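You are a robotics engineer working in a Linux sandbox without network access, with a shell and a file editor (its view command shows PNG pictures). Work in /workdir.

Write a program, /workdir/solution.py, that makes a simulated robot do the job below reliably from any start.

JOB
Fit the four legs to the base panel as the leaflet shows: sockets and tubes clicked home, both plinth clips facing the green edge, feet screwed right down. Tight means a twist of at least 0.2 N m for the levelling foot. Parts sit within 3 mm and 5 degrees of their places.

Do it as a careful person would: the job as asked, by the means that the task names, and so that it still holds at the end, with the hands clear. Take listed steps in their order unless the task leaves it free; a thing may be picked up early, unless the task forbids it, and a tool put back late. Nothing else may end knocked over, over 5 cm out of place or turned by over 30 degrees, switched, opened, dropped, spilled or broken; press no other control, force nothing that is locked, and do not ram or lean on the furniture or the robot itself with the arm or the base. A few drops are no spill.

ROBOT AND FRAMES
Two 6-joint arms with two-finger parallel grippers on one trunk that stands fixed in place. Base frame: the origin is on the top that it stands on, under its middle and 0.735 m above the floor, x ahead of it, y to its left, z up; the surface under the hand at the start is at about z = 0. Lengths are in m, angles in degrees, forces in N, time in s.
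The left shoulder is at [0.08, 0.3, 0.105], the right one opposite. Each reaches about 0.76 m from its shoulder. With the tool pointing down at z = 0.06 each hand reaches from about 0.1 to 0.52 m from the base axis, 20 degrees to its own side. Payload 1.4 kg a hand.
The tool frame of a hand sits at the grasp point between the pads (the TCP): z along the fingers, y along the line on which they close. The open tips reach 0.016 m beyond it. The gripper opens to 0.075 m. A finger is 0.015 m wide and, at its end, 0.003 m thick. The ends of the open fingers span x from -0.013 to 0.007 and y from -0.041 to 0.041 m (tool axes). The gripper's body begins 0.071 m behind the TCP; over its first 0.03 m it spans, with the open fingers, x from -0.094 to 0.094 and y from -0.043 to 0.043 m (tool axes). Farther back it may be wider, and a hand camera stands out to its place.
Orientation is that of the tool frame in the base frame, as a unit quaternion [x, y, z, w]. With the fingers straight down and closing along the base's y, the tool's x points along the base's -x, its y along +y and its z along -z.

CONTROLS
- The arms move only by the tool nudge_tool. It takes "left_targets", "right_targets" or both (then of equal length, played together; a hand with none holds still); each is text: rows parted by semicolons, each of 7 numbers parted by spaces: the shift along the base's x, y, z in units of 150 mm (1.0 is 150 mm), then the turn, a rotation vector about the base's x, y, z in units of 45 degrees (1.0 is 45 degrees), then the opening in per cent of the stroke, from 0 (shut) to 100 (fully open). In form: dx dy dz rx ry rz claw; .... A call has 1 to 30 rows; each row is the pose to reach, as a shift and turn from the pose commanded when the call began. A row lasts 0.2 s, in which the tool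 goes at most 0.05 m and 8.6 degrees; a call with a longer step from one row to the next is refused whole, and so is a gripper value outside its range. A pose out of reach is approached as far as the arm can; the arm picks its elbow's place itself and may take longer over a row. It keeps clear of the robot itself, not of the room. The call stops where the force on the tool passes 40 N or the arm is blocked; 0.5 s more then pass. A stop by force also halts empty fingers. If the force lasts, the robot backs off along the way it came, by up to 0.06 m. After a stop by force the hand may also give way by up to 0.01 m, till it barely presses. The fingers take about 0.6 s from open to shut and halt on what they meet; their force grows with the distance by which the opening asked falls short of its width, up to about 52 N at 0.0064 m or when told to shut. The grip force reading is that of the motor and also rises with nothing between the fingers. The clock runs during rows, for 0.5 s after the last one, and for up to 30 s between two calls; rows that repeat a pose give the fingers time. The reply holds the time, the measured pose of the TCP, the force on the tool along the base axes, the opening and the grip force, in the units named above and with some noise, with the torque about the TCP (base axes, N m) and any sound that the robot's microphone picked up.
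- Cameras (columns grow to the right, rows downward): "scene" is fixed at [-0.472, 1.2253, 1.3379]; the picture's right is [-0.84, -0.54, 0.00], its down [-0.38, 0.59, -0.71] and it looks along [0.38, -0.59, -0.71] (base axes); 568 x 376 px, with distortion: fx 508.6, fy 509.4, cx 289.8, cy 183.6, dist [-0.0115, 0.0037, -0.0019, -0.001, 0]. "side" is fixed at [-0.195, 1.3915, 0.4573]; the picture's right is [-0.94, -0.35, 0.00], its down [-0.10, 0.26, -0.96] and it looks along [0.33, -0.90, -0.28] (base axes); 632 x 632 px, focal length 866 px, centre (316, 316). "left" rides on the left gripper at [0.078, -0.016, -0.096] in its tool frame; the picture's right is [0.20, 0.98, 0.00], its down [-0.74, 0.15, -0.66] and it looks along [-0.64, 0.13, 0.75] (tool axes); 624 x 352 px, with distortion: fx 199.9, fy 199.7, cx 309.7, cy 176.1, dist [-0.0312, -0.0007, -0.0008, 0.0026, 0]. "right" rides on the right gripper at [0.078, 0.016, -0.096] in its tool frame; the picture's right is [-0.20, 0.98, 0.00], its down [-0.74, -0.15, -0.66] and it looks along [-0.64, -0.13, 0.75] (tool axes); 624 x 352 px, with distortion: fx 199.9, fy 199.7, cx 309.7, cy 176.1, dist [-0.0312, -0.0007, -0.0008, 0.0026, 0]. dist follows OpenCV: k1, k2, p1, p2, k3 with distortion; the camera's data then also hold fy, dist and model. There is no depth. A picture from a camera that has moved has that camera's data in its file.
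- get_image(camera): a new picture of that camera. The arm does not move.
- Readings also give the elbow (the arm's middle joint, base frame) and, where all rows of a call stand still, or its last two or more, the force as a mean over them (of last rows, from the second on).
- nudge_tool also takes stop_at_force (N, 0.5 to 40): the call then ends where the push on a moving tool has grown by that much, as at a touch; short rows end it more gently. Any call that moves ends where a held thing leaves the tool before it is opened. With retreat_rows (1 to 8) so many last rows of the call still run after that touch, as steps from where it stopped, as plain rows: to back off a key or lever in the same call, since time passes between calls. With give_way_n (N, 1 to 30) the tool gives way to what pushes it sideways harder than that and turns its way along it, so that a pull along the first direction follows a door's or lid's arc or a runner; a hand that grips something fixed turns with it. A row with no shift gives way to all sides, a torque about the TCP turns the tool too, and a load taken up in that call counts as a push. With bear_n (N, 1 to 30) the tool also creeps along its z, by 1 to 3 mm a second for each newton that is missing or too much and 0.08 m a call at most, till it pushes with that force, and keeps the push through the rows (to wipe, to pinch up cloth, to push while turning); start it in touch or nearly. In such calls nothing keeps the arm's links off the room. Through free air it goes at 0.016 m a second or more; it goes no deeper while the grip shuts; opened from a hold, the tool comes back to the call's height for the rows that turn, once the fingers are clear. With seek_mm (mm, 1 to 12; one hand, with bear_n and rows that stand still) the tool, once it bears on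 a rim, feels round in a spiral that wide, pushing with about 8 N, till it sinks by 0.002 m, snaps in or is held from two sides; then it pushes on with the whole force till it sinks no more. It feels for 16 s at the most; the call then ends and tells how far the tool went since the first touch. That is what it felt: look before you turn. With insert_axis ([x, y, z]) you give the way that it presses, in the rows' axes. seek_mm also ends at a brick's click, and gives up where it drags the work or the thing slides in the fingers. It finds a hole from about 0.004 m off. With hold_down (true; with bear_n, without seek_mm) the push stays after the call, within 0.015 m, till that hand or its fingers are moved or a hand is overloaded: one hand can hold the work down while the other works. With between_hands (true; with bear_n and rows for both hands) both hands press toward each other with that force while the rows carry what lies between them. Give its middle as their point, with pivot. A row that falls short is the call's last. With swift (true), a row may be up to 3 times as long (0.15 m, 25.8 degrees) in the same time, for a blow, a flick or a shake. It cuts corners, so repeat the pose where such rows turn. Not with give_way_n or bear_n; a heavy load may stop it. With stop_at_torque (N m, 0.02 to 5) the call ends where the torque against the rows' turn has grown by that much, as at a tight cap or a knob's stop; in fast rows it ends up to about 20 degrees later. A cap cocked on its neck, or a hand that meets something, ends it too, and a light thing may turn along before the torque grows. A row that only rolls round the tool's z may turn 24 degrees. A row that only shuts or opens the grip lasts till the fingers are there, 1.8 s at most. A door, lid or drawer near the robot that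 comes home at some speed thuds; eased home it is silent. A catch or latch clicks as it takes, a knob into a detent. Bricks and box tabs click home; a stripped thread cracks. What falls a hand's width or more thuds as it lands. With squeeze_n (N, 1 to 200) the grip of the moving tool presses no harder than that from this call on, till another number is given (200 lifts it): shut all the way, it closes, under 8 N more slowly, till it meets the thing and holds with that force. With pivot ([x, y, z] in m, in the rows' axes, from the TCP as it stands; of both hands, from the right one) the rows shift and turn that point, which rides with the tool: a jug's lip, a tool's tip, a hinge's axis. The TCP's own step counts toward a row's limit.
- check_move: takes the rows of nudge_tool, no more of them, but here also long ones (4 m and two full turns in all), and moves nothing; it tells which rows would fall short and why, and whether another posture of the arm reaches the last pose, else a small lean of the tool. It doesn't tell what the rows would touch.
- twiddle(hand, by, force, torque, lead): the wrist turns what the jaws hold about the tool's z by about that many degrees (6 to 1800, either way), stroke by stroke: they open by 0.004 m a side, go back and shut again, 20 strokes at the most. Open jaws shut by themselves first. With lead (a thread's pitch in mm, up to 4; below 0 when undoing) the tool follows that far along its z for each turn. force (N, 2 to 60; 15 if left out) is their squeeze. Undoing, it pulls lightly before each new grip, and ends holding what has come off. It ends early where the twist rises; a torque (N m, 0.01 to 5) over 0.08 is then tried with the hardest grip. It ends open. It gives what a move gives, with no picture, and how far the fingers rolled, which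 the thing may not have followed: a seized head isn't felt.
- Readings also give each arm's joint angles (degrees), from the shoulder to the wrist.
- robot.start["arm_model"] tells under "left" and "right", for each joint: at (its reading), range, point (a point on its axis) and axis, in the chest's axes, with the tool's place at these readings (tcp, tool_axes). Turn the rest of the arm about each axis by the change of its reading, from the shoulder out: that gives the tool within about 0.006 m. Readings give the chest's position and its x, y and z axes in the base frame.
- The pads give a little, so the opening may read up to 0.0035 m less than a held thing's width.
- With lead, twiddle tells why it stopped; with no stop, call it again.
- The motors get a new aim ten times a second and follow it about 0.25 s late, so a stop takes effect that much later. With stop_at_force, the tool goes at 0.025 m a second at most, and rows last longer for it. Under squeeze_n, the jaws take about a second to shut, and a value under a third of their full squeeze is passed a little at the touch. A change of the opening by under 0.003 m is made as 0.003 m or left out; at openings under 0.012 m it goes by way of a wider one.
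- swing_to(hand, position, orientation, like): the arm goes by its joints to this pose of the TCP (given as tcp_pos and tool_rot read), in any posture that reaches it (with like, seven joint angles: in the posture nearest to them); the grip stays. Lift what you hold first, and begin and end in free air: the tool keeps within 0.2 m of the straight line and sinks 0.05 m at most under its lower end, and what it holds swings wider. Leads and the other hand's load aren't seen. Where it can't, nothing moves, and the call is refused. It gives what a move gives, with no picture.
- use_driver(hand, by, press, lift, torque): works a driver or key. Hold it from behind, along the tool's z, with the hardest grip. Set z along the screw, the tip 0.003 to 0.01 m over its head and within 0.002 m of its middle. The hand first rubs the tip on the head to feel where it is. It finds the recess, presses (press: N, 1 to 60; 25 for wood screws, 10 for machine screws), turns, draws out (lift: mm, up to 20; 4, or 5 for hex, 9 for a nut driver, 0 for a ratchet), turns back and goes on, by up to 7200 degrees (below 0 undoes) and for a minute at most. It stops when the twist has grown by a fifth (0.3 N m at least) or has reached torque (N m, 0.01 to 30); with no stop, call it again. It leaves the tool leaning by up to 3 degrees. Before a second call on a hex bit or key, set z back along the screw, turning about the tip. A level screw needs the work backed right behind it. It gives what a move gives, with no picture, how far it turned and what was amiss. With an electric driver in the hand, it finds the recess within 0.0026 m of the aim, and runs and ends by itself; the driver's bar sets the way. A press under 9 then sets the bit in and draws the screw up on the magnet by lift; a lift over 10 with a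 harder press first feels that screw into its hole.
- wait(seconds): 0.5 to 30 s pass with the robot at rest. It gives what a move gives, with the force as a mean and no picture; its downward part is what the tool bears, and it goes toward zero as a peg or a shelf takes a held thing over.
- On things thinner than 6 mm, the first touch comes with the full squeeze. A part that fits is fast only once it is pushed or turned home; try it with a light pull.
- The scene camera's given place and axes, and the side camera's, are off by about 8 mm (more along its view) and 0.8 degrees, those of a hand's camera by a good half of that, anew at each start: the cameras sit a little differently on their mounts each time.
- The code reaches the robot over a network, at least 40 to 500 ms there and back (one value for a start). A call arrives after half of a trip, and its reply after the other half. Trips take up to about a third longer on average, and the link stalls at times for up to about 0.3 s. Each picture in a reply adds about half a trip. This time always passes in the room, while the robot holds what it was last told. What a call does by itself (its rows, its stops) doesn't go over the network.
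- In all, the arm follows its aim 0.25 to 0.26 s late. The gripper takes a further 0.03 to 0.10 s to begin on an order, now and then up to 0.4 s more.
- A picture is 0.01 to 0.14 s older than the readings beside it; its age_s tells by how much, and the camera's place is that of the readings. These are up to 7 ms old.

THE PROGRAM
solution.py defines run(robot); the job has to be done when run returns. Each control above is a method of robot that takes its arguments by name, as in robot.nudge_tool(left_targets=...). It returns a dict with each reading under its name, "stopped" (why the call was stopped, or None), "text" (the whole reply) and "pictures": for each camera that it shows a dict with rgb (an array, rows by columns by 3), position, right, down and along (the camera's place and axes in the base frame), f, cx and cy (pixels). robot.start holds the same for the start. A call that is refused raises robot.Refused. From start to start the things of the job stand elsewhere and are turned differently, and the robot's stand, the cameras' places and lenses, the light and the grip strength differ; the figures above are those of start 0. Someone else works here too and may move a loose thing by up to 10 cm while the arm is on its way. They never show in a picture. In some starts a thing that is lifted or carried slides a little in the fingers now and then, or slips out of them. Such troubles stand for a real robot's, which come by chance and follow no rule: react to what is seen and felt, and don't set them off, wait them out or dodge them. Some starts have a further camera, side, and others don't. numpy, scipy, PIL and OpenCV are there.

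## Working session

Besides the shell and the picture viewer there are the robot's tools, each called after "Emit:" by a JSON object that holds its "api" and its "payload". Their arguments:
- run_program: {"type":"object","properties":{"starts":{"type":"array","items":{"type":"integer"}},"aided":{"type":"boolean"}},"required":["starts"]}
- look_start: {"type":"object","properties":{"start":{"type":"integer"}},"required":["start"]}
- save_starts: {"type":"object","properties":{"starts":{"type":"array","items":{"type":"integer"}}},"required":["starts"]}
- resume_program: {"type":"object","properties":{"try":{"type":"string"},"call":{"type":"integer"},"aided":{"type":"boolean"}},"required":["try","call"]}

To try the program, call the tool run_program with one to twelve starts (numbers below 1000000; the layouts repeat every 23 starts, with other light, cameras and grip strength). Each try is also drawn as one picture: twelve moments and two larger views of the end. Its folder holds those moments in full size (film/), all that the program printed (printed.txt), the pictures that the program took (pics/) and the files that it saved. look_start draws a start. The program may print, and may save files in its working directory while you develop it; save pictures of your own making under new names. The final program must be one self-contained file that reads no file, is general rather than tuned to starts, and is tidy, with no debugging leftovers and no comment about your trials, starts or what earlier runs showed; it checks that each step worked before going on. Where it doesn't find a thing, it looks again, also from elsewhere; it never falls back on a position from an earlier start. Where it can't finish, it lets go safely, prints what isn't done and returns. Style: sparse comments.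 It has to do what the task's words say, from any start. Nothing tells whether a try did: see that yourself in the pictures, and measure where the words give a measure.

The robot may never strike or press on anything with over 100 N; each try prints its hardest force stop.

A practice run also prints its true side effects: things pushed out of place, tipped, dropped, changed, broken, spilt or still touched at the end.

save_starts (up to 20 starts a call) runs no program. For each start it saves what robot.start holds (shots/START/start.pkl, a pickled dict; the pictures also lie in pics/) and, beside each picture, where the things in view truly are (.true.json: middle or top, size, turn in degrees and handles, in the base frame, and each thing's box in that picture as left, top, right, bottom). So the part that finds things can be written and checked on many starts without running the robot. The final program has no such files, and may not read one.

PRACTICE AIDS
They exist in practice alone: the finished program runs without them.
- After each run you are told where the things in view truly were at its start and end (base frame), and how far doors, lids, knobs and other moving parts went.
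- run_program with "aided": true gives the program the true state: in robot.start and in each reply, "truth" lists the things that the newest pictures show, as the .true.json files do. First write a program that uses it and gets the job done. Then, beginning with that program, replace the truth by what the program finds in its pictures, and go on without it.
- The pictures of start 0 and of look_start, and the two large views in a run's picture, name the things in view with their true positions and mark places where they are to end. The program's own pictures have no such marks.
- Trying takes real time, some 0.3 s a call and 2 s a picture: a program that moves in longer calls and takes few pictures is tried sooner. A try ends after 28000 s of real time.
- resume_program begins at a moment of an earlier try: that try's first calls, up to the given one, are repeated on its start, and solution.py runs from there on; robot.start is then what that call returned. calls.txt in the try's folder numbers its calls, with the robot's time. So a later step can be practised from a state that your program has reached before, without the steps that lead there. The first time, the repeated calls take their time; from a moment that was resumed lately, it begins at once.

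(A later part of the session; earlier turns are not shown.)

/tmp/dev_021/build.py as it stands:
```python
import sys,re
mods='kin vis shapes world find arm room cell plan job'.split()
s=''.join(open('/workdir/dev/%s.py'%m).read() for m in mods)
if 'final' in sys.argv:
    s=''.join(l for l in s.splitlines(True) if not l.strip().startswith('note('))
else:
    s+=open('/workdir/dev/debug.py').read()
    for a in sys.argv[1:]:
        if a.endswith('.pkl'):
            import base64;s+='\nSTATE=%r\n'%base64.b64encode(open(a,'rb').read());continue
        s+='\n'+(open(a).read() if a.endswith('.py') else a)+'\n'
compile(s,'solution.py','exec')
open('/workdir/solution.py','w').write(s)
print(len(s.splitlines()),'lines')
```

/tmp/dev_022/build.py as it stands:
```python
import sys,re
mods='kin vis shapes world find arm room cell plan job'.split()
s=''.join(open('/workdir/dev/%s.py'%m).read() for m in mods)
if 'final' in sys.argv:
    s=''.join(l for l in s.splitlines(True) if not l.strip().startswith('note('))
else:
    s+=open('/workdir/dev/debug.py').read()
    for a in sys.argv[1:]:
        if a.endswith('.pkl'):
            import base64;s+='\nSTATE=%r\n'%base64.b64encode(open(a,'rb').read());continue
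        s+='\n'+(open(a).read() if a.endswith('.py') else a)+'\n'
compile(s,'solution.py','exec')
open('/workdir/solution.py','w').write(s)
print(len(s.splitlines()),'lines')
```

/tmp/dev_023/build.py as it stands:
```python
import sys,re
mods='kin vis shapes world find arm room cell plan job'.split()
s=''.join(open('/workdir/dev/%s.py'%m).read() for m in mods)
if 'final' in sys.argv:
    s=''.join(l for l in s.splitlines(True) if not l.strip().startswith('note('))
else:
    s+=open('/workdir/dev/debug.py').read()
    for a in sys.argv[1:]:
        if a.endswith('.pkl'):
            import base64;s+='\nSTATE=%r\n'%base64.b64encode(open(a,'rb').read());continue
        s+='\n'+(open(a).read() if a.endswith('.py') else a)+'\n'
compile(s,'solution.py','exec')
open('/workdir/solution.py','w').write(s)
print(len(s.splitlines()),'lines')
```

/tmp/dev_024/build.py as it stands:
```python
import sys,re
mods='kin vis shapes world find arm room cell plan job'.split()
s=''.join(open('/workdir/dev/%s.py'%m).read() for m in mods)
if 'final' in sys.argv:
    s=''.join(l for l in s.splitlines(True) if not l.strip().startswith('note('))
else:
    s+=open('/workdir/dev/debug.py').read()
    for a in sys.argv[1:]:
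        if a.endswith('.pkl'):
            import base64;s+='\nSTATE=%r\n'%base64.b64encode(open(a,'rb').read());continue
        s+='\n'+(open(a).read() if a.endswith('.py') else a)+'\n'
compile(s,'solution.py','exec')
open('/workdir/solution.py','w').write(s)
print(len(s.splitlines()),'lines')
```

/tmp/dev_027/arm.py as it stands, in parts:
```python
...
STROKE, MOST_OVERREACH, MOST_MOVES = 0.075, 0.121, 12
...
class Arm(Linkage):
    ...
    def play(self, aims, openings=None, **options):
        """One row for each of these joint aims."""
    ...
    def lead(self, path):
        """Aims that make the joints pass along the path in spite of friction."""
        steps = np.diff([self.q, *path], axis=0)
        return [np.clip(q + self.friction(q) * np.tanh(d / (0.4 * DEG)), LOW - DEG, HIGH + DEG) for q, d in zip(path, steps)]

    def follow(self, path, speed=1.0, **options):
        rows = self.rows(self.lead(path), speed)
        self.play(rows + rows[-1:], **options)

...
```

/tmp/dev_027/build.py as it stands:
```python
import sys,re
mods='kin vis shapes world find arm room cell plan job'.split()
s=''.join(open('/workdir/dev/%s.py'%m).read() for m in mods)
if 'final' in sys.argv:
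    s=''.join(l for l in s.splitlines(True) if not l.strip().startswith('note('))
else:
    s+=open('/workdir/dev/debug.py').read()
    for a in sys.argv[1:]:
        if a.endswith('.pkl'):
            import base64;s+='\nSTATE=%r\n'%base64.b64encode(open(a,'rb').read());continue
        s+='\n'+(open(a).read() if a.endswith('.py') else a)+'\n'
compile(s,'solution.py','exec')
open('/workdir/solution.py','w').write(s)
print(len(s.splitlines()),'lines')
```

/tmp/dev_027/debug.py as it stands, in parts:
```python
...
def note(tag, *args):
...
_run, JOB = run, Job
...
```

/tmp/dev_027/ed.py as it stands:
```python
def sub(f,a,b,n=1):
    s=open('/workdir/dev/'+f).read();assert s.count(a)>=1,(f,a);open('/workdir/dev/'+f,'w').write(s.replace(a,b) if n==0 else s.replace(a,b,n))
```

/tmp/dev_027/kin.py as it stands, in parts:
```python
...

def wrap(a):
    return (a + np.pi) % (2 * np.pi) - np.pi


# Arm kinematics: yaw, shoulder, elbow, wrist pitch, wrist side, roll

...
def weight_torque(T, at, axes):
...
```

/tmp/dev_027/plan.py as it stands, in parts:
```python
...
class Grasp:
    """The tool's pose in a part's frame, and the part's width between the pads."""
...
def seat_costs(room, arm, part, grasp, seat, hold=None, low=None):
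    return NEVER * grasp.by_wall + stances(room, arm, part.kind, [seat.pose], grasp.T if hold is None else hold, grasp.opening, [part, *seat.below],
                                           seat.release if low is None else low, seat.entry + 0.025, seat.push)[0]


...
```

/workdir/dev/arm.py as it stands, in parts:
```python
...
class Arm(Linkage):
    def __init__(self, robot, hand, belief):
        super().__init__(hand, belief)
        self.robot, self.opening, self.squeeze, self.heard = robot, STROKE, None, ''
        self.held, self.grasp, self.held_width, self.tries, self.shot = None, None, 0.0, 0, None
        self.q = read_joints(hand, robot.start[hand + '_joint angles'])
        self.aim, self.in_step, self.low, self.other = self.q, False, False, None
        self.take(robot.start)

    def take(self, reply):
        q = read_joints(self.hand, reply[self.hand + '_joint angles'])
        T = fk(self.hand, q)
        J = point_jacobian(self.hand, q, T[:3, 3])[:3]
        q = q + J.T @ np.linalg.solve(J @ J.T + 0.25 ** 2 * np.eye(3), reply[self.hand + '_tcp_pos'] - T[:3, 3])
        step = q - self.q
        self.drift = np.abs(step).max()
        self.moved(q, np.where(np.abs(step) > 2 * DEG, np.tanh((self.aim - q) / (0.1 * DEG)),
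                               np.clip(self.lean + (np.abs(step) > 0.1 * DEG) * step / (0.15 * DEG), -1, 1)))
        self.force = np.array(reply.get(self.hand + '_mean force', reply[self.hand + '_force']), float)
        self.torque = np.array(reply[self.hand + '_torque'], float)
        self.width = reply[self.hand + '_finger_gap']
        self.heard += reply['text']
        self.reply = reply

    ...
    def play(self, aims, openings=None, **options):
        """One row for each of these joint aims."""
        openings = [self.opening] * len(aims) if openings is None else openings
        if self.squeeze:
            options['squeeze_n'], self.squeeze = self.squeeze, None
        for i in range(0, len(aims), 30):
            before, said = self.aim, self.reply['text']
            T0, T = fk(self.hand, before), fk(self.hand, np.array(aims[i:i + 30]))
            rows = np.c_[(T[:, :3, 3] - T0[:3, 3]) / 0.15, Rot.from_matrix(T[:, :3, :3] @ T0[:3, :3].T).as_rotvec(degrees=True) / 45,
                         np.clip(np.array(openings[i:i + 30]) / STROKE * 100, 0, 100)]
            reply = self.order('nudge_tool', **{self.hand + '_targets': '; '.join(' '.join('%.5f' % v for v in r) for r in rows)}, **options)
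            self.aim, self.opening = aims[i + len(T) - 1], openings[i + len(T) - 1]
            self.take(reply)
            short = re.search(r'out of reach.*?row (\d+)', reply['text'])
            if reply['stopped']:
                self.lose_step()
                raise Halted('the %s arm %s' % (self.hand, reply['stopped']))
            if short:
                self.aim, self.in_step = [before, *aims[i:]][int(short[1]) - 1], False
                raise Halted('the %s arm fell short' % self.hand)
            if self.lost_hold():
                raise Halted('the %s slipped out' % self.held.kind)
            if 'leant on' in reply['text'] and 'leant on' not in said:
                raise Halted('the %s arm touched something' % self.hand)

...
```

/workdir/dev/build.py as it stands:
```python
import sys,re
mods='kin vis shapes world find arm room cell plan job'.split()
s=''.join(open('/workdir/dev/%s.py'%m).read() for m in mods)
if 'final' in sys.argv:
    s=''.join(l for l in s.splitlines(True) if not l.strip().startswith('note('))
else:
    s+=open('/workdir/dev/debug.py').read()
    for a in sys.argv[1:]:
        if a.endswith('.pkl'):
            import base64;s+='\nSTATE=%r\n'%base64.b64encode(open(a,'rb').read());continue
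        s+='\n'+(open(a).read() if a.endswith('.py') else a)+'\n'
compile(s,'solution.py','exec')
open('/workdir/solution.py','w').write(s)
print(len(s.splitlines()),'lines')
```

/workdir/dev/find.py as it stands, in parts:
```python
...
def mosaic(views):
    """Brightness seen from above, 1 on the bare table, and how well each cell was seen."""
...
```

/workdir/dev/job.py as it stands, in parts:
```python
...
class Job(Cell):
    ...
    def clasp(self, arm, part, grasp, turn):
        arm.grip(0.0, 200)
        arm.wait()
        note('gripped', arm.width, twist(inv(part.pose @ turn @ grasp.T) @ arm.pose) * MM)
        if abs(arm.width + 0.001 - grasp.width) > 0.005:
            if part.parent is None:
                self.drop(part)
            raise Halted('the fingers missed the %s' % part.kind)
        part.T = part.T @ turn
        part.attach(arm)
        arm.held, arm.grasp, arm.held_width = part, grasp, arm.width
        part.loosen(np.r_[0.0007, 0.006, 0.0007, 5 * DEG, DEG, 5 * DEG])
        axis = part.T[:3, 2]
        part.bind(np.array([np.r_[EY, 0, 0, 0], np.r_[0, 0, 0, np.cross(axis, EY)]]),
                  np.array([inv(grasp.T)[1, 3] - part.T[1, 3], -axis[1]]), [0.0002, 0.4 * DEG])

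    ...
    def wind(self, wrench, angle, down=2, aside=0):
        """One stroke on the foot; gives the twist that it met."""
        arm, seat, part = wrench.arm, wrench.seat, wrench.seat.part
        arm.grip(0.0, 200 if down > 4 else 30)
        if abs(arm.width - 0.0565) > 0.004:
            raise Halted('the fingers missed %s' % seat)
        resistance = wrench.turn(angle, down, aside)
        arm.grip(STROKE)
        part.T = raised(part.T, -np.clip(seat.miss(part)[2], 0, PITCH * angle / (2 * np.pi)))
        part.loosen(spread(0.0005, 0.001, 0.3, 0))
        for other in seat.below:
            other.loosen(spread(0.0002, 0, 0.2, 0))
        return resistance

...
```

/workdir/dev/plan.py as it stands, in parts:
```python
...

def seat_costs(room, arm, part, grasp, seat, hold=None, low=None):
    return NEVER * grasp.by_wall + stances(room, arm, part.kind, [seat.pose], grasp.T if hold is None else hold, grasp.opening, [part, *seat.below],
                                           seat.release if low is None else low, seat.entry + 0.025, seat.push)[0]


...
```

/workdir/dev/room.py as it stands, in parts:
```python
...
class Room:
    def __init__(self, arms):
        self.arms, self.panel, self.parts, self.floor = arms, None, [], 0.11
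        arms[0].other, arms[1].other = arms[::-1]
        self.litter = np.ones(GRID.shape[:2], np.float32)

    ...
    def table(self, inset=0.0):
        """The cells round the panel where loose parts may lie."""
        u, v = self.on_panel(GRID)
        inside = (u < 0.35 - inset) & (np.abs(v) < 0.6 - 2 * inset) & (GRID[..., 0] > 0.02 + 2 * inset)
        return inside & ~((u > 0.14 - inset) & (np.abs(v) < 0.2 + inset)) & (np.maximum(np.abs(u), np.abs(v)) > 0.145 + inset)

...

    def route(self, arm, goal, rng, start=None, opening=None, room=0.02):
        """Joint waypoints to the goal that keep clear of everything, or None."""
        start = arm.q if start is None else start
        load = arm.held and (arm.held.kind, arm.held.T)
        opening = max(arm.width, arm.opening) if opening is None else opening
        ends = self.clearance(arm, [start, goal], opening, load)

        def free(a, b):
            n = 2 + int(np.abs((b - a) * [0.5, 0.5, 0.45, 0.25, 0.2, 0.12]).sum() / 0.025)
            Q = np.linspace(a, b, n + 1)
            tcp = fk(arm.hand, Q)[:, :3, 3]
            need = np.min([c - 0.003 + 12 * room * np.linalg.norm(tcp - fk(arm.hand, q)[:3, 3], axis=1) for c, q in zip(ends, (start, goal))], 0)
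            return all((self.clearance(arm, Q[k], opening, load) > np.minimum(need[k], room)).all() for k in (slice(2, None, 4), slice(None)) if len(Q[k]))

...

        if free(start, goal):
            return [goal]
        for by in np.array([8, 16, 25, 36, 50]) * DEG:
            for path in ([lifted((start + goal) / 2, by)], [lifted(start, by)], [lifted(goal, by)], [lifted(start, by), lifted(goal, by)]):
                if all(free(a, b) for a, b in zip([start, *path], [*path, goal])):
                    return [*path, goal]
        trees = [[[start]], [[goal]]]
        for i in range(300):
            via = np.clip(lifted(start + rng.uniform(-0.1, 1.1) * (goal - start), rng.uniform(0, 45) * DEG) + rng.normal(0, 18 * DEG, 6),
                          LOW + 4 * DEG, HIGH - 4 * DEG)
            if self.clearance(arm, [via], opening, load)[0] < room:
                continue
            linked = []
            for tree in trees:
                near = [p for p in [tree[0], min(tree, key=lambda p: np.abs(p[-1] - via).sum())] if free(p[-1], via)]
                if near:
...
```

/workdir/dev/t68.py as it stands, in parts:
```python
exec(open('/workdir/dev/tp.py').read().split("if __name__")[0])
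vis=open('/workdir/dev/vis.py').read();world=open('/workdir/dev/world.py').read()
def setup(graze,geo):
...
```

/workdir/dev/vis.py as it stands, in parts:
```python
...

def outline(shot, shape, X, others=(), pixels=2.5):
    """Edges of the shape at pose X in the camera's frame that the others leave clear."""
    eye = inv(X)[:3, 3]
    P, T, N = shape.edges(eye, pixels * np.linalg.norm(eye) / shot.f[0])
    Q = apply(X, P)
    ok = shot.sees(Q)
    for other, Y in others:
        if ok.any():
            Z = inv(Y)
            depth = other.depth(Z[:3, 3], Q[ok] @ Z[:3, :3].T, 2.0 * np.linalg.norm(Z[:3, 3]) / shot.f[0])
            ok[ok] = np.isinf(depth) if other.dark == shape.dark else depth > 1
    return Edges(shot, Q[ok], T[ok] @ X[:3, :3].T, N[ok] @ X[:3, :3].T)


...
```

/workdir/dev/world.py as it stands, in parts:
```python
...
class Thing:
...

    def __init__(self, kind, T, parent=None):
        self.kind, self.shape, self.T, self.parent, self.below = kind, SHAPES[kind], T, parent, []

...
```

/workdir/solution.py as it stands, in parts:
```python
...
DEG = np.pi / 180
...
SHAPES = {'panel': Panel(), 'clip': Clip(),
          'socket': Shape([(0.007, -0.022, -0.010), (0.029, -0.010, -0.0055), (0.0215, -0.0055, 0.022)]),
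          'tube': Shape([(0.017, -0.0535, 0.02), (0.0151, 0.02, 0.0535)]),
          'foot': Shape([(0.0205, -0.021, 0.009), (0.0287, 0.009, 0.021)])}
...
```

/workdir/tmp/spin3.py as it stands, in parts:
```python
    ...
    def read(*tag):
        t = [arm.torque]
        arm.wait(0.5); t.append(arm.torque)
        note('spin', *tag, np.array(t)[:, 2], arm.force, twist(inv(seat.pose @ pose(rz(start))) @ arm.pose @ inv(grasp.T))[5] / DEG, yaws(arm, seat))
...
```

```bash
cd /workdir/dev && cat find.py; cat debug.py
```

```text
CELL = 0.0025
GRID = np.stack(np.meshgrid(np.arange(-0.05, 0.8, CELL), np.arange(-0.65, 0.95, CELL), indexing='ij'), -1)
PANEL_TOP = 0.018


def lying(tilt, height, ways=1):
    """Poses on a level top, with the axis tilted by so many degrees in so many directions."""
    return list(pose(rz(np.arange(ways) * 2 * np.pi / ways) @ ry(tilt * DEG), height * EZ))


UPRIGHT = {'foot': lying(0, 0.021), 'socket': lying(0, 0.022) + lying(0, 0.028) + lying(27.5, 0.022, 8), 'tube': lying(0, 0.0535)}
OVERTURNED = {'foot': lying(180, 0.021) + lying(74.7, 0.0253, 12), 'socket': lying(180, 0.022) + lying(105.3, 0.0265, 12), 'tube': lying(180, 0.0535)}


def cell_of(xy):
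    return tuple(np.moveaxis(np.clip(((xy - GRID[0, 0]) / CELL + 0.5).astype(int), 0, np.array(GRID.shape[:2]) - 1), -1, 0))


def top_view(shot, camera, image, z, grid=GRID):
    """The image laid on the level plane at height z, and where it is valid."""
    Q = apply(inv(camera), np.dstack([grid, np.full(grid.shape[:2], z)]))
    valid = shot.sees(Q.reshape(-1, 3)).reshape(Q.shape[:2])
    return cv2.remap(image, shot.project(Q).astype(np.float32), None, cv2.INTER_LINEAR), valid


def panel_guess(shot, camera):
    """A score and a rough pose for the best white square with a green edge."""
    rgb, valid = top_view(shot, camera, shot.rgb, PANEL_TOP, GRID[::2, ::2])
    if valid.sum() < 2000:
        return 0.0, None
    tone = np.log(rgb + 8.0)
    tone -= np.median(tone[valid], 0)
    white = cv2.erode(np.clip(tone.min(2) / 0.2, -1, 1).astype(np.float32), np.ones((2, 2))) * valid
    green = np.clip((tone[..., 1] - tone[..., 0] - 0.1) / 0.15, 0, 1).astype(np.float32) * valid
    green = cv2.dilate(green, np.ones((5, 5)))
    cells = np.stack(np.meshgrid(*[np.arange(-48, 49) * 2 * CELL] * 2, indexing='ij'), -1)
    best = 0.0, None
    for yaw in np.arange(0, 360, 6) * DEG:
        u, v = np.moveaxis(cells @ rz(yaw)[:2, :2], 2, 0)
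        size = np.maximum(np.abs(u), np.abs(v))
        inside, around, edge = size < 0.12, (size > 0.14) & (size < 0.17), (np.abs(u + 0.133) < 0.004) & (np.abs(v) < 0.13)
        score = (cv2.filter2D(white, -1, inside / inside.sum() - 0.6 * around / around.sum(), borderType=cv2.BORDER_CONSTANT) +
                 cv2.filter2D(green, -1, edge / edge.sum() - 2.0 * inside / inside.sum(), borderType=cv2.BORDER_CONSTANT))
        at = np.unravel_index(score.argmax(), score.shape)
        if score[at] > best[0]:
            best = score[at], pose(rz(yaw), [*GRID[::2, ::2][at], PANEL_TOP])
    return best


def mosaic(views):
    """Brightness seen from above, 1 on the bare table, and how well each cell was seen."""
    total, weights = 0, 1e-6
    for shot, C in views:
        value, valid = top_view(shot, C, shot.rgb.max(2).astype(np.float32), 0.019)
        d2 = ((GRID - C[:2, 3]) ** 2).sum(2) + C[2, 3] ** 2
        w = valid * (C[2, 3] ** 2 / d2) ** 3 / d2
        if w.max() > 0.3:
            total, weights = total + w * value / np.median(value[w > 0.1 * w.max()]), weights + w
    return np.where(weights > 0.1, total / weights, 1).astype(np.float32), weights


def litter(views, known):
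    """Distance from each cell to the nearest coloured thing, such as a wooden block."""
    total, weights = 0, 1e-6
    for shot, C in views:
        rgb, valid = top_view(shot, C, shot.rgb, 0.018)
        d2 = ((GRID - C[:2, 3]) ** 2).sum(2) + C[2, 3] ** 2
        w = valid * (C[2, 3] ** 2 / d2) ** 3 / d2
        if w.max() > 0.3:
            tone = np.log(rgb + np.float32(25))
            tone -= np.median(tone[w > 0.1 * w.max()], 0)
            total, weights = total + w * (np.ptp(tone, axis=2) > 0.2) * (tone.max(2) > -0.45), weights + w
    coloured = cv2.morphologyEx((total / weights > 0.5).astype(np.uint8), cv2.MORPH_OPEN, np.ones((3, 3)))
    return cv2.distanceTransform((1 - coloured) * ~known, cv2.DIST_L2, 5) * CELL


def peaks(score, least, apart):
    n = int(2 * apart / CELL) | 1
    found = []
    for at in sorted(np.argwhere((score >= cv2.dilate(score, np.ones((5, 5)))) & (score > least)), key=lambda at: -score[tuple(at)]):
        if all(np.abs(at - other).max() > n // 2 for other in found):
            found.append(at)
    return [tuple(at) for at in found]


def sightings(views, allowed, fallen):
    """Rough guesses from the view from above: lists of (kind, pose) that may explain one spot. The fallen kinds may lie any way up."""
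    bright, _ = mosaic(views)
    dark = np.clip((0.72 - bright) / 0.2, 0, 1)
    cells = np.stack(np.meshgrid(*[np.arange(-28, 29) * CELL] * 2, indexing='ij'), -1)
    r = np.linalg.norm(cells, axis=2)

    def contrast(image, inside, around, weight):
        return cv2.filter2D(image, -1, inside / inside.sum() - weight * around / around.sum()) * allowed

    for at in peaks(contrast(dark, r < 0.022, (r > 0.036) & (r < 0.046), 0.7), 0.4, 0.015)[:30]:
        yield [(kind, shift([*GRID[at], 0]) @ T) for kind in UPRIGHT for T in UPRIGHT[kind] + OVERTURNED[kind] * (kind in fallen)]
    yaws, scores = np.arange(0, 180, 7.5) * DEG, []
    for yaw in yaws:
        u, v = np.abs(np.moveaxis(cells @ rz(yaw)[:2, :2], 2, 0))
        scores.append(contrast(dark, (u < 0.05) & (v < 0.013), (u < 0.066) & (v < 0.03) & ((u > 0.058) | (v > 0.022)), 0.7))
    for at in peaks(np.max(scores, 0), 0.55, 0.015)[:20]:
        yaw = yaws[np.argmax([s[at] for s in scores])]
        yield [('tube', pose(rz(yaw + flip) @ ry(np.pi / 2), [*GRID[at], 0.017])) for flip in (0, np.pi)]
    yaws, scores = np.arange(0, 360, 15) * DEG, []
    pale = np.clip(bright, 0.5, 1.3)
    for yaw in yaws:
        u, v = np.moveaxis(cells @ rz(yaw)[:2, :2], 2, 0)
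        v = np.abs(v)
        face = (np.abs(r - 0.0192) < 0.002) | ((u > 0.019) & (u < 0.035) & (v < 0.007)) | ((np.abs(u - 0.0335) < 0.002) & (v < 0.023))
        shade = (r < 0.017) + 0.8 * ((u > 0.012) & (u < 0.032) & (v < 0.021) & (r > 0.021)) + 0.3 * (np.abs(r - 0.0235) < 0.003)
        scores.append(likeness(pale, cv2.GaussianBlur(-np.minimum(shade, 1) * ~face, (0, 0), 0.6), (r < 0.027) | ((u > 0) & (u < 0.04) & (v < 0.026))))
    for at in peaks(np.max(scores, 0) * allowed, 0.6, 0.015)[:6]:
        yield [('clip', pose(rz(yaws[np.argmax([s[at] for s in scores])] + a), [*GRID[at], 0.009])) for a in np.arange(0, 360, 45) * DEG]


def likeness(image, pattern, window):
    """Normalised correlation with the pattern inside the window."""
    w = window / window.sum()
    pattern = (pattern - (pattern * w).sum()) * window
    variance = cv2.filter2D(image * image, -1, w) - cv2.filter2D(image, -1, w) ** 2
    return cv2.filter2D(image, -1, pattern * w) / np.sqrt((np.maximum(variance, 0) + 0.03 ** 2) * (pattern ** 2 * w).sum())


def judge(views, kind, T, others, sigma, rng):
    """Slide and turn a guess on the table to where it best fits all views; gives its score and pose."""
    groups = []
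    for shot, C in views:
        back = inv(C)
        e = outline(shot, SHAPES[kind], back @ T, [(o.shape, back @ o.pose) for o in others])
        if len(e.Q) >= 12:
            groups.append(e.group(adjoint(back @ shift(T[:3, 3])) * sigma, 36, SHAPES[kind].contrast))
    if not groups:
        return 0.0, T
    x, score = search([(*group, flow[..., sigma > 0]) for *group, flow in groups], rng, 150)
    d = np.zeros(6)
    d[sigma > 0] = x * sigma[sigma > 0]
    return score - 0.08 * (kind == 'clip'), pose(nudge(d)[:3, :3] @ T[:3, :3], T[:3, 3] + d[:3])


def evidence(shot, back, shape, T, others, jolts):
    """How much a picture speaks for the shape being at T, or one of these standard-normal jolts away from it."""
    edges = outline(shot, shape, back @ T, [(o.shape, back @ o.pose) for o in others])
    if not len(edges.Q):
        return 0.0
    flow = edges.flow @ adjoint(back @ T) * spread(0.001, 0.0003, 0.5, 0)
    p = edges.uv + (jolts @ flow.reshape(-1, 6).T).reshape(len(jolts), -1, 2)
    g = cv2.remap(shot.slope(1.0), p.astype(np.float32), None, cv2.INTER_LINEAR)
    rise = (g * edges.n).sum(2)
    across, along = rise ** 2 * (rise > 0 if shape.dark else 1), 3 * ((g * g).sum(2) - rise ** 2)
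    return (((across - along) / (across + along + (0.8 * shape.contrast) ** 2) - 0.08).sum(1) - 0.5 * (jolts[:, :5] ** 2).sum(1)).max()


def shows_dark(views, kind, T, others):
    """Whether the views show a dark body at T that the other dark parts do not account for."""
    P = apply(T, np.vstack([0.7 * r * ring(8) + z * EZ for r, z0, z1 in SHAPES[kind].cylinders for z in np.arange(z0 + 0.003, z1, 0.008)]))
    tones = []
    for shot, C in views:
        Q = apply(inv(C), P)
        free = shot.sees(Q)
        for other in (o for o in others if o.shape.dark):
            eye = apply(inv(other.pose), C[:3, 3])
            free &= np.isinf(other.shape.depth(eye, apply(inv(other.pose), P) - eye, 0.003))
        tones.append(shot.gray[tuple((shot.project(Q[free]) + 0.5).astype(int).T[::-1])])
    return max(map(len, tones), default=0) > 0.2 * len(P) and np.mean(np.concatenate(tones) < 0.62) > 0.6


def best_views(views, p, most=5):
    rated = []
    for shot, C in views:
        d = C[:3, 3] - p
        seen = shot.sees(apply(inv(C), p + 0.02 * ring(8))).mean()
        rated.append(seen ** 2 * d[2] / np.linalg.norm(d) ** 2.5)
    return [views[i] for i in np.argsort(rated)[::-1][:most] if rated[i] > 0.25 * max(rated) > 0]


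def detect(views, allowed, ground, others, fallen, least, rng):
    """(score, kind, pose) of the parts seen with more than the least score, best first, no two in one place."""
    def likelihood(rating):
        return rating[0] + 0.08 * (rating[2] in fallen)

    rated = []
    for guesses in sightings(views, allowed, fallen):
        guesses = [(kind, shift(ground[cell_of(T[:2, 3])] * EZ) @ T) for kind, T in guesses]
        near = best_views(views, guesses[0][1][:3, 3])
        tried = sorted([(*judge(near[:3], kind, T, others, spread(0.006, 0, 0, 10), rng), kind) for kind, T in guesses], key=likelihood, reverse=True)
        rated += [(*judge(near, kind, T, others, spread(0.002, 0, 0, 6), rng), kind) for score, T, kind in tried[:4] if score > 0.15]
    found = []
    for score, T, kind in sorted(rated, key=likelihood, reverse=True):
        if score > least and all(clearance(kind, T, k, U) > -0.008 for _, k, U in found):
            if kind == 'clip' or shows_dark(best_views(views, T[:3, 3]), kind, T, others):
                found.append((score, kind, T))
    return found


def beads(kind, T):
    """Centres and the radius of spheres that roughly fill a part."""
    if kind == 'tube':
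        return apply(T, np.linspace(-0.04, 0.04, 7)[:, None] * EZ), 0.017
    return T[None, :3, 3], 0.025


def clearance(kind, T, other, U):
    (a, ra), (b, rb) = beads(kind, T), beads(other, U)
    return np.linalg.norm((a[:, None] - b)[..., :2], axis=2).min() - ra - rb

import pickle, traceback
np.set_printoptions(linewidth=250, suppress=True, precision=3)
MM = np.array([1e3, 1e3, 1e3, 57.3, 57.3, 57.3])
DBG = dict(time=0.0, calls=0, pic=0, truth=[])
TRUE_NAME = {'socket': 'leg socket', 'tube': 'leg tube', 'foot': 'levelling foot', 'clip': 'plinth clip'}


def fmt(a):
    if isinstance(a, (float, np.floating)):
        return '%.4g' % a
    if isinstance(a, np.ndarray):
        big = np.nanmax(np.abs(np.where(np.isfinite(a), a, 0)), initial=0) > 1.0001
        return str(np.round(a, 1 if big else 3).tolist()).replace(',', '').replace('1000.0', '-').replace('inf', '-')
    return str(a)


def note(tag, *args):
    if tag == 'fits':
        shot, fits = args
        im = cv2.resize(shot.rgb, None, fx=1.5, fy=1.5, interpolation=cv2.INTER_CUBIC)
        edge = cv2.morphologyEx(cv2.resize(shot.hidden, im.shape[1::-1], interpolation=cv2.INTER_NEAREST), cv2.MORPH_GRADIENT, np.ones((2, 2))) > 0
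        im[edge] = (70, 70, 160)
        for f in fits.values():
            if f.count:
                for u, g in zip(f.edges.uv, f.good):
                    cv2.circle(im, tuple(np.round(((u + 0.5) * 1.5 - 0.5) * 16).astype(int).tolist()), 10, ((0, 255, 0) if f.sound else (255, 255, 0)) if g else (255, 0, 0), -1, cv2.LINE_AA, 4)
        DBG['pic'] += 1
        cv2.imwrite('v%03d.jpg' % DBG['pic'], im[:, :, ::-1], [cv2.IMWRITE_JPEG_QUALITY, 88])
        args = ['v%03d' % DBG['pic']] + ['%s%d/%.2f/%.1f%s' % (t.kind[0], f.count, f.quality, f.surprise, '' if f.sound else '!') for t, f in fits.items() if f.count]
    if tag == 'checkpoint':
        with open('state%04d.pkl' % DBG['calls'], 'wb') as f:
            f.write(freeze(args[0]))
        args = []
    if tag == 'truth':
        arm, part = args
        near = [t for t in DBG['truth'] if t['name'] == TRUE_NAME[part.kind]]
        near.sort(key=lambda t: np.linalg.norm(np.array(t['centre']) - part.pose[:3, 3]))
        args = [part.pose[:3, 3]] + [(t['centre'], t['yaw'], t['tilt']) for t in near[:1]]
    with open('notes.txt', 'a') as f:
        f.write('%.0f #%d %s %s\n' % (DBG['time'], DBG['calls'], tag, ' '.join(fmt(a) for a in args)))


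def freeze(job):
    import io, pickle, zlib
    named = {id(v): k for k, v in globals().items() if isinstance(v, type) and v.__module__ == Cell.__module__}
    named[id(type(job))] = 'JOB'
    named.update({id(v): 'SHAPES[%r]' % k for k, v in SHAPES.items()})

    class P(pickle.Pickler):
        def persistent_id(self, o):
            return 'ROBOT' if o is job.arms[0].robot else named.get(id(o))

        def reducer_override(self, o):
            if isinstance(o, Shot):
                return object.__new__, (Shot,), {k: v for k, v in vars(o).items() if k not in ('rgb', 'gray', 'slopes')}
            return (object.__new__, (type(o),), vars(o)) if id(type(o)) in named else NotImplemented
    out = io.BytesIO()
    P(out).dump((job, dict(DBG)))
    return zlib.compress(out.getvalue())


def thaw(blob, robot):
    import io, pickle, zlib

    class U(pickle.Unpickler):
        def persistent_load(self, name):
            return robot if name == 'ROBOT' else eval(name)
    job, dbg = U(io.BytesIO(zlib.decompress(blob))).load()
    DBG.update(dbg)
    return job


class Tap:
    def __init__(self, robot):
        self.robot, self.start = robot, robot.start
        self.Refused = robot.Refused

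    def __getattr__(self, name):
        def call(**kw):
            r = getattr(self.robot, name)(**kw)
            DBG['calls'] += 1
            with open('replies.pkl', 'ab') as f:
                pickle.dump((DBG['calls'], name, kw, {k: ({c: {a: b for a, b in p.items() if a != 'rgb'} for c, p in v.items()} if k == 'pictures' else v) for k, v in r.items() if k != 'truth' or name == 'get_image'}), f)
            DBG['time'] = r.get('time', DBG['time'])
            DBG['truth'] = r.get('truth') or DBG['truth']
            odd = [t for t in r['text'].split('\n') if not t.startswith(('left', 'right', 'time', 'chest', 'truth', 'stops so')) and name != 'get_image']
            if odd:
                note('said', odd)
            return r
        return call


_run, JOB = run, Job


def run(robot):
    try:
        if 'STATE' in globals():
            import base64
            tap = Tap(robot)
            job = thaw(base64.b64decode(STATE), tap)
            globals()['Job'] = lambda robot: job
            _run(tap)
        else:
            _run(Tap(robot))
    except Exception:
        note('crash', traceback.format_exc())
        print(traceback.format_exc()[-400:])
    note('end')
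```

```bash
cd /workdir/dev && python3 build.py final && cat > lint.py <<'E'
import ast,sys,collections
src=open('/workdir/solution.py').read();t=ast.parse(src)
loads=collections.Counter(n.id for n in ast.walk(t) if isinstance(n,ast.Name) and isinstance(n.ctx,ast.Load))
attrs=collections.Counter(n.attr for n in ast.walk(t) if isinstance(n,ast.Attribute) and isinstance(n.ctx,ast.Load))
for n in t.body:
    if isinstance(n,(ast.FunctionDef,ast.ClassDef)) and not loads[n.name]: print('unused',n.name)
    if isinstance(n,ast.Assign):
        for x in ast.walk(n):
            if isinstance(x,ast.Name) and isinstance(x.ctx,ast.Store) and not loads[x.id]: print('unused const',x.id)
    if isinstance(n,ast.ClassDef):
        for m in n.body:
            if isinstance(m,ast.FunctionDef) and not m.name.startswith('__') and not attrs[m.name]: print('unused method',n.name,m.name)
for n in ast.walk(t):
    if isinstance(n,ast.Attribute) and isinstance(n.ctx,ast.Store) and not attrs[n.attr]: print('unused attr',n.attr,n.lineno)
    if isinstance(n,ast.FunctionDef):
        L={x.id for x in ast.walk(n) if isinstance(x,ast.Name) and isinstance(x.ctx,ast.Load)}
        for x in ast.walk(n):
            if isinstance(x,ast.Name) and isinstance(x.ctx,ast.Store) and x.id not in L and x.id!='_': print('unused local',n.name,x.id)
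        for a in n.args.args:
            if a.arg not in L and a.arg!='self': print('unused arg',n.name,a.arg)
# defaults never overridden
defs={}
for n in ast.walk(t):
    if isinstance(n,ast.FunctionDef) and n.args.defaults:
        names=[a.arg for a in n.args.args if a.arg!='self'];defs.setdefault(n.name,[]).append((names,len(n.args.defaults)))
for name,vs in defs.items():
    calls=[c for c in ast.walk(t) if isinstance(c,ast.Call) and (getattr(c.func,'id',None)==name or getattr(c.func,'attr',None)==name)]
    for names,k in vs:
        for i in range(len(names)-k,len(names)):
            used=[len(c.args)>i or any(kw.arg==names[i] for kw in c.keywords) for c in calls]
            if calls and not any(used): print('default never overridden',name,names[i])
            if calls and all(used): print('default never used',name,names[i])
print(max(map(len,src.splitlines())), sum(len(l)>160 for l in src.splitlines()))
E
python3 lint.py; grep -n "\.load\b\|self\.good\|\.edges\b\|\.surprise\|\*\*options\|\.drift" /workdir/solution.py
```

```text
2075 lines
unused wrap
unused run
unused arg edges eye
unused arg edges step
unused arg edges step
unused local route i
unused attr force 875
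unused attr good 611
default never used outline others
default never overridden outline pixels
default never overridden best_views most
default never overridden seat_costs low
default never overridden pushes way
default never overridden pushes count
default never overridden __init__ inner
default never overridden __init__ outer
default never overridden __init__ wing
default never overridden __init__ top
default never overridden __init__ parent
default never overridden __init__ turn
default never overridden __init__ back
default never overridden __init__ ahead
default never overridden __init__ aside
default never overridden __init__ gape
default never overridden __init__ cost
default never overridden find least
default never overridden line step
default never overridden route start
default never overridden route opening
181 6
344:    P, T, N = shape.edges(eye, pixels * np.linalg.norm(eye) / shot.f[0])
522:        self.q, self.lean, self.load = np.zeros(6), np.zeros(6), np.zeros(6)
540:        return self.q + self.sag(self.q) + self.x[self.LASH] * self.lean + self.x[self.JITTER] + self.x[self.FLEX] * self.load
568:        J[:, self.slot] = np.c_[turn, turn * self.lean, turn * (weight_torque(T, at, axes) + self.load), turn,
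611:        self.edges, self.good, self.count, self.quality, self.surprise = e, good, len(good), good.mean(), np.sqrt(max(pull @ z, 0))
612:        self.sound = self.count > (30 if thing.kind == 'panel' else 15) and self.quality > 0.6 and self.surprise < 5
872:        self.drift = np.abs(step).max()
912:    def play(self, aims, openings=None, **options):
922:            reply = self.order('nudge_tool', **{self.hand + '_targets': '; '.join(' '.join('%.5f' % v for v in r) for r in rows)}, **options)
971:    def follow(self, path, speed=1.0, **options):
973:        self.play(rows + rows[-1:], **options)
1057:            if self.drift < 0.17 * DEG:
```

```bash
cd /workdir/dev && export OMP_NUM_THREADS=1 OPENBLAS_NUM_THREADS=1 && rm -rf /tmp/dev_pre028 && mkdir /tmp/dev_pre028 && cp *.py /tmp/dev_pre028/ && python3 - <<'E'
from ed import sub
sub('kin.py','''

def wrap(a):
    return (a + np.pi) % (2 * np.pi) - np.pi
''','')
sub('world.py',"self.q, self.lean, self.load = np.zeros(6), np.zeros(6), np.zeros(6)","self.q, self.lean = np.zeros(6), np.zeros(6)")
sub('world.py'," + self.x[self.FLEX] * self.load","")
sub('world.py',"turn * (weight_torque(T, at, axes) + self.load)","turn * weight_torque(T, at, axes)")
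sub('world.py',"        self.edges, self.good, self.count, self.quality, self.surprise = e, good, len(good), good.mean(), np.sqrt(max(pull @ z, 0))\n        self.sound = self.count > (30 if thing.kind == 'panel' else 15) and self.quality > 0.6 and self.surprise < 5",
 "        self.count, self.quality, surprise = len(good), good.mean(), np.sqrt(max(pull @ z, 0))\n        note('edges', self, e, good, surprise)\n        self.sound = self.count > (30 if thing.kind == 'panel' else 15) and self.quality > 0.6 and surprise < 5")
sub('world.py',"""    def __init__(self, kind, T, parent=None):
        self.kind, self.shape, self.T, self.parent, self.below = kind, SHAPES[kind], T, parent, []""","""    def __init__(self, kind, T):
        self.kind, self.shape, self.T, self.parent, self.below = kind, SHAPES[kind], T, None, []""")
sub('debug.py',"def note(tag, *args):\n","""def note(tag, *args):
    if tag == 'edges':
        args[0].edges, args[0].good, args[0].surprise = args[1:]
        return
""")
sub('debug.py',"_run, JOB = run, Job\n","""_run, JOB = run, Job
Arm.force = property(lambda a: np.array(a.reply.get(a.hand + '_mean force', a.reply[a.hand + '_force']), float))
""")
sub('arm.py',"        self.force = np.array(reply.get(self.hand + '_mean force', reply[self.hand + '_force']), float)\n","")
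sub('arm.py',"""    def play(self, aims, openings=None, **options):
        \"\"\"One row for each of these joint aims.\"\"\"
        openings = [self.opening] * len(aims) if openings is None else openings
        if self.squeeze:
            options['squeeze_n'], self.squeeze = self.squeeze, None
""","""    def play(self, aims, opening=None, **options):
        \"\"\"One row for each of these joint aims.\"\"\"
        opening = self.opening if opening is None else opening
""")
sub('arm.py',"""                         np.clip(np.array(openings[i:i + 30]) / STROKE * 100, 0, 100)]""","""                         np.full(len(T), np.clip(opening / STROKE * 100, 0, 100))]""")
sub('arm.py',"self.aim, self.opening = aims[i + len(T) - 1], openings[i + len(T) - 1]","self.aim, self.opening = aims[i + len(T) - 1], opening")
sub('arm.py',"""    def follow(self, path, speed=1.0, **options):
        rows = self.rows(self.lead(path), speed)
        self.play(rows + rows[-1:], **options)

    def grip(self, opening, squeeze=None):
        self.squeeze = squeeze
        self.play([self.aim] * 2, [opening] * 2)
""","""    def follow(self, path, speed=1.0):
        rows = self.rows(self.lead(path), speed)
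        self.play(rows + rows[-1:])

    def grip(self, opening, **options):
        self.play([self.aim] * 2, opening, **options)
""")
sub('arm.py',"self.robot, self.opening, self.squeeze, self.heard = robot, STROKE, None, ''","self.robot, self.opening, self.heard = robot, STROKE, ''")
sub('job.py',"arm.grip(0.0, 200)","arm.grip(0.0, squeeze_n=200)")
sub('job.py',"arm.grip(0.0, 200 if down > 4 else 30)","arm.grip(0.0, squeeze_n=200 if down > 4 else 30)")
sub('room.py',"""    def route(self, arm, goal, rng, start=None, opening=None, room=0.02):""","""    def route(self, arm, goal, rng, room=0.02):""")
sub('room.py',"""        start = arm.q if start is None else start
        load = arm.held and (arm.held.kind, arm.held.T)
        opening = max(arm.width, arm.opening) if opening is None else opening
""","""        start, opening, load = arm.q, max(arm.width, arm.opening), arm.held and (arm.held.kind, arm.held.T)
""")
sub('room.py',"for i in range(300):","for _ in range(300):")
sub('plan.py',"def seat_costs(room, arm, part, grasp, seat, hold=None, low=None):","def seat_costs(room, arm, part, grasp, seat, hold=None):")
sub('plan.py',"seat.release if low is None else low,","seat.release,")
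sub('find.py','''"""Brightness seen from above, 1 on the bare table, and how well each cell was seen."""''','''"""Brightness seen from above, 1 on the bare table."""''')
sub('find.py',"return np.where(weights > 0.1, total / weights, 1).astype(np.float32), weights","return np.where(weights > 0.1, total / weights, 1).astype(np.float32)")
sub('find.py',"bright, _ = mosaic(views)","bright = mosaic(views)")
sub('vis.py',"def outline(shot, shape, X, others=(), pixels=2.5):","def outline(shot, shape, X, others, pixels=2.5):")
E
grep -n "\.grip(\|\.play(" *.py | grep -v "^t[0-9]\|^hook\|^replay" | grep -v "^old" | head -40; python3 build.py final; python3 lint.py; awk 'length>160' /workdir/solution.py
```

```text
arm.py:142:            self.play(self.rows([aim], 0.6) + [aim])
arm.py:151:        self.play(rows + rows[-1:])
arm.py:154:        self.play([self.aim] * 2, opening, **options)
arm.py:201:            self.play(self.rows([aim]) + [aim])
arm.py:207:        self.play([aim])
arm.py:210:        self.play(self.rows([aim], 0.1) + [aim] * 2)
arm.py:224:        self.play(self.rows([aims[k]], speed) + [aims[k]] * 2)
cell.py:27:            arm.grip(opening)
job.py:73:        arm.play(arm.rows(plain + share * push, 0.9))
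job.py:77:            arm.play(arm.rows([path[-1]], 0.6))
job.py:158:        arm.grip(0.0, squeeze_n=200)
job.py:211:        arm.grip(arm.grasp.opening)
job.py:398:        arm.grip(0.0, squeeze_n=200 if down > 4 else 30)
job.py:402:        arm.grip(STROKE)
job.py:493:                    arm.grip(max(arm.opening, min(arm.width + 0.016, STROKE)))
2065 lines
unused run
unused arg edges eye
unused arg edges step
unused arg edges step
default never overridden outline pixels
default never overridden best_views most
default never overridden pushes way
default never overridden pushes count
default never overridden __init__ inner
default never overridden __init__ outer
default never overridden __init__ wing
default never overridden __init__ top
default never overridden __init__ turn
default never overridden __init__ back
default never overridden __init__ ahead
default never overridden __init__ aside
default never overridden __init__ gape
default never overridden __init__ cost
default never overridden find least
default never overridden line step
181 6
        v = sum(cv2.remap(self.shot.gray, (line + k * t[:, None, :]).astype(np.float32), None, cv2.INTER_LINEAR, borderMode=cv2.BORDER_REPLICATE) for k in (-0.8, 0, 0.8)) / 3
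        cost = 0.1 * np.abs(Q - arm.q).max(1) + 4 * gap + 0.5 * bearing[:, 0] + 0.6 * np.abs(toward[:, 2] - 0.6) + sum(2 * np.maximum(bearing @ b - 0.6, 0) for b in taken)
                  [Grasp(0.042, 0.012, t, turn, gape=0.016, cost=c + (t / 30) ** 4) for turn, c in ((180, 0), (158, 2), (202, 2)) for t in (-20, 0, 15, 30, 45)] +
                  [Grasp(0.0075, 0.013, t, side * turn, back=0.0065, aside=side * 0.0172, gape=0.017, cost=3) for side in (-1, 1) for turn in range(-10, 191, 25) for t in (10, 30)],
                  [Grasp(0.0574, 0.02, t, back=np.sign(t) * 0.005, cost=4) for t in (-80, -50, 57, 80)] + [Grasp(0.041, -0.016, t) for t in (-135, -126, 126, 135)]}
    azimuth, tilt, roll, level, lead = rng.uniform([-np.pi, 0, -np.pi, bottom + 0.005, 0.014], [np.pi, 60 * DEG, np.pi, bottom + 0.6 * (top - bottom), 0.045], (count, 5)).T
```

```bash
cd /workdir/dev && export OMP_NUM_THREADS=1 OPENBLAS_NUM_THREADS=1 && python3 - <<'E'
from ed import sub
sub('vis.py',"""        v = sum(cv2.remap(self.shot.gray, (line + k * t[:, None, :]).astype(np.float32), None, cv2.INTER_LINEAR, borderMode=cv2.BORDER_REPLICATE) for k in (-0.8, 0, 0.8)) / 3""",
"""        v = sum(cv2.remap(self.shot.gray, (line + k * t[:, None, :]).astype(np.float32), None, cv2.INTER_LINEAR, borderMode=cv2.BORDER_REPLICATE)
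                for k in (-0.8, 0, 0.8)) / 3""")
sub('cell.py',"""        cost = 0.1 * np.abs(Q - arm.q).max(1) + 4 * gap + 0.5 * bearing[:, 0] + 0.6 * np.abs(toward[:, 2] - 0.6) + sum(2 * np.maximum(bearing @ b - 0.6, 0) for b in taken)""",
"""        cost = 0.1 * np.abs(Q - arm.q).max(1) + 4 * gap + 0.5 * bearing[:, 0] + 0.6 * np.abs(toward[:, 2] - 0.6)
        cost += sum(2 * np.maximum(bearing @ b - 0.6, 0) for b in taken)""")
sub('plan.py',"""cost=c + (t / 30) ** 4) for turn, c in ((180, 0), (158, 2), (202, 2)) for t in (-20, 0, 15, 30, 45)] +""","""cost=c + (t / 30) ** 4)
                   for turn, c in ((180, 0), (158, 2), (202, 2)) for t in (-20, 0, 15, 30, 45)] +""")
sub('plan.py',"""gape=0.017, cost=3) for side in""","""gape=0.017, cost=3)
                   for side in""")
sub('plan.py',"""for t in (-80, -50, 57, 80)] + [Grasp(0.041""","""for t in (-80, -50, 57, 80)] +
                  [Grasp(0.041""")
sub('plan.py',"""    azimuth, tilt, roll, level, lead = rng.uniform([-np.pi, 0, -np.pi, bottom + 0.005, 0.014], [np.pi, 60 * DEG, np.pi, bottom + 0.6 * (top - bottom), 0.045], (count, 5)).T""",
"""    azimuth, tilt, roll, level, lead = rng.uniform([-np.pi, 0, -np.pi, bottom + 0.005, 0.014],
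                                                   [np.pi, 60 * DEG, np.pi, bottom + 0.6 * (top - bottom), 0.045], (count, 5)).T""")
E
python3 build.py final; python3 lint.py | tail -1; grep -n "wrap(" /workdir/solution.py debug.py; python3 build.py; rm -rf /tmp/dev_029; mkdir /tmp/dev_029; cp *.py /tmp/dev_029/
```

```text
2071 lines
158 0
2215 lines
```

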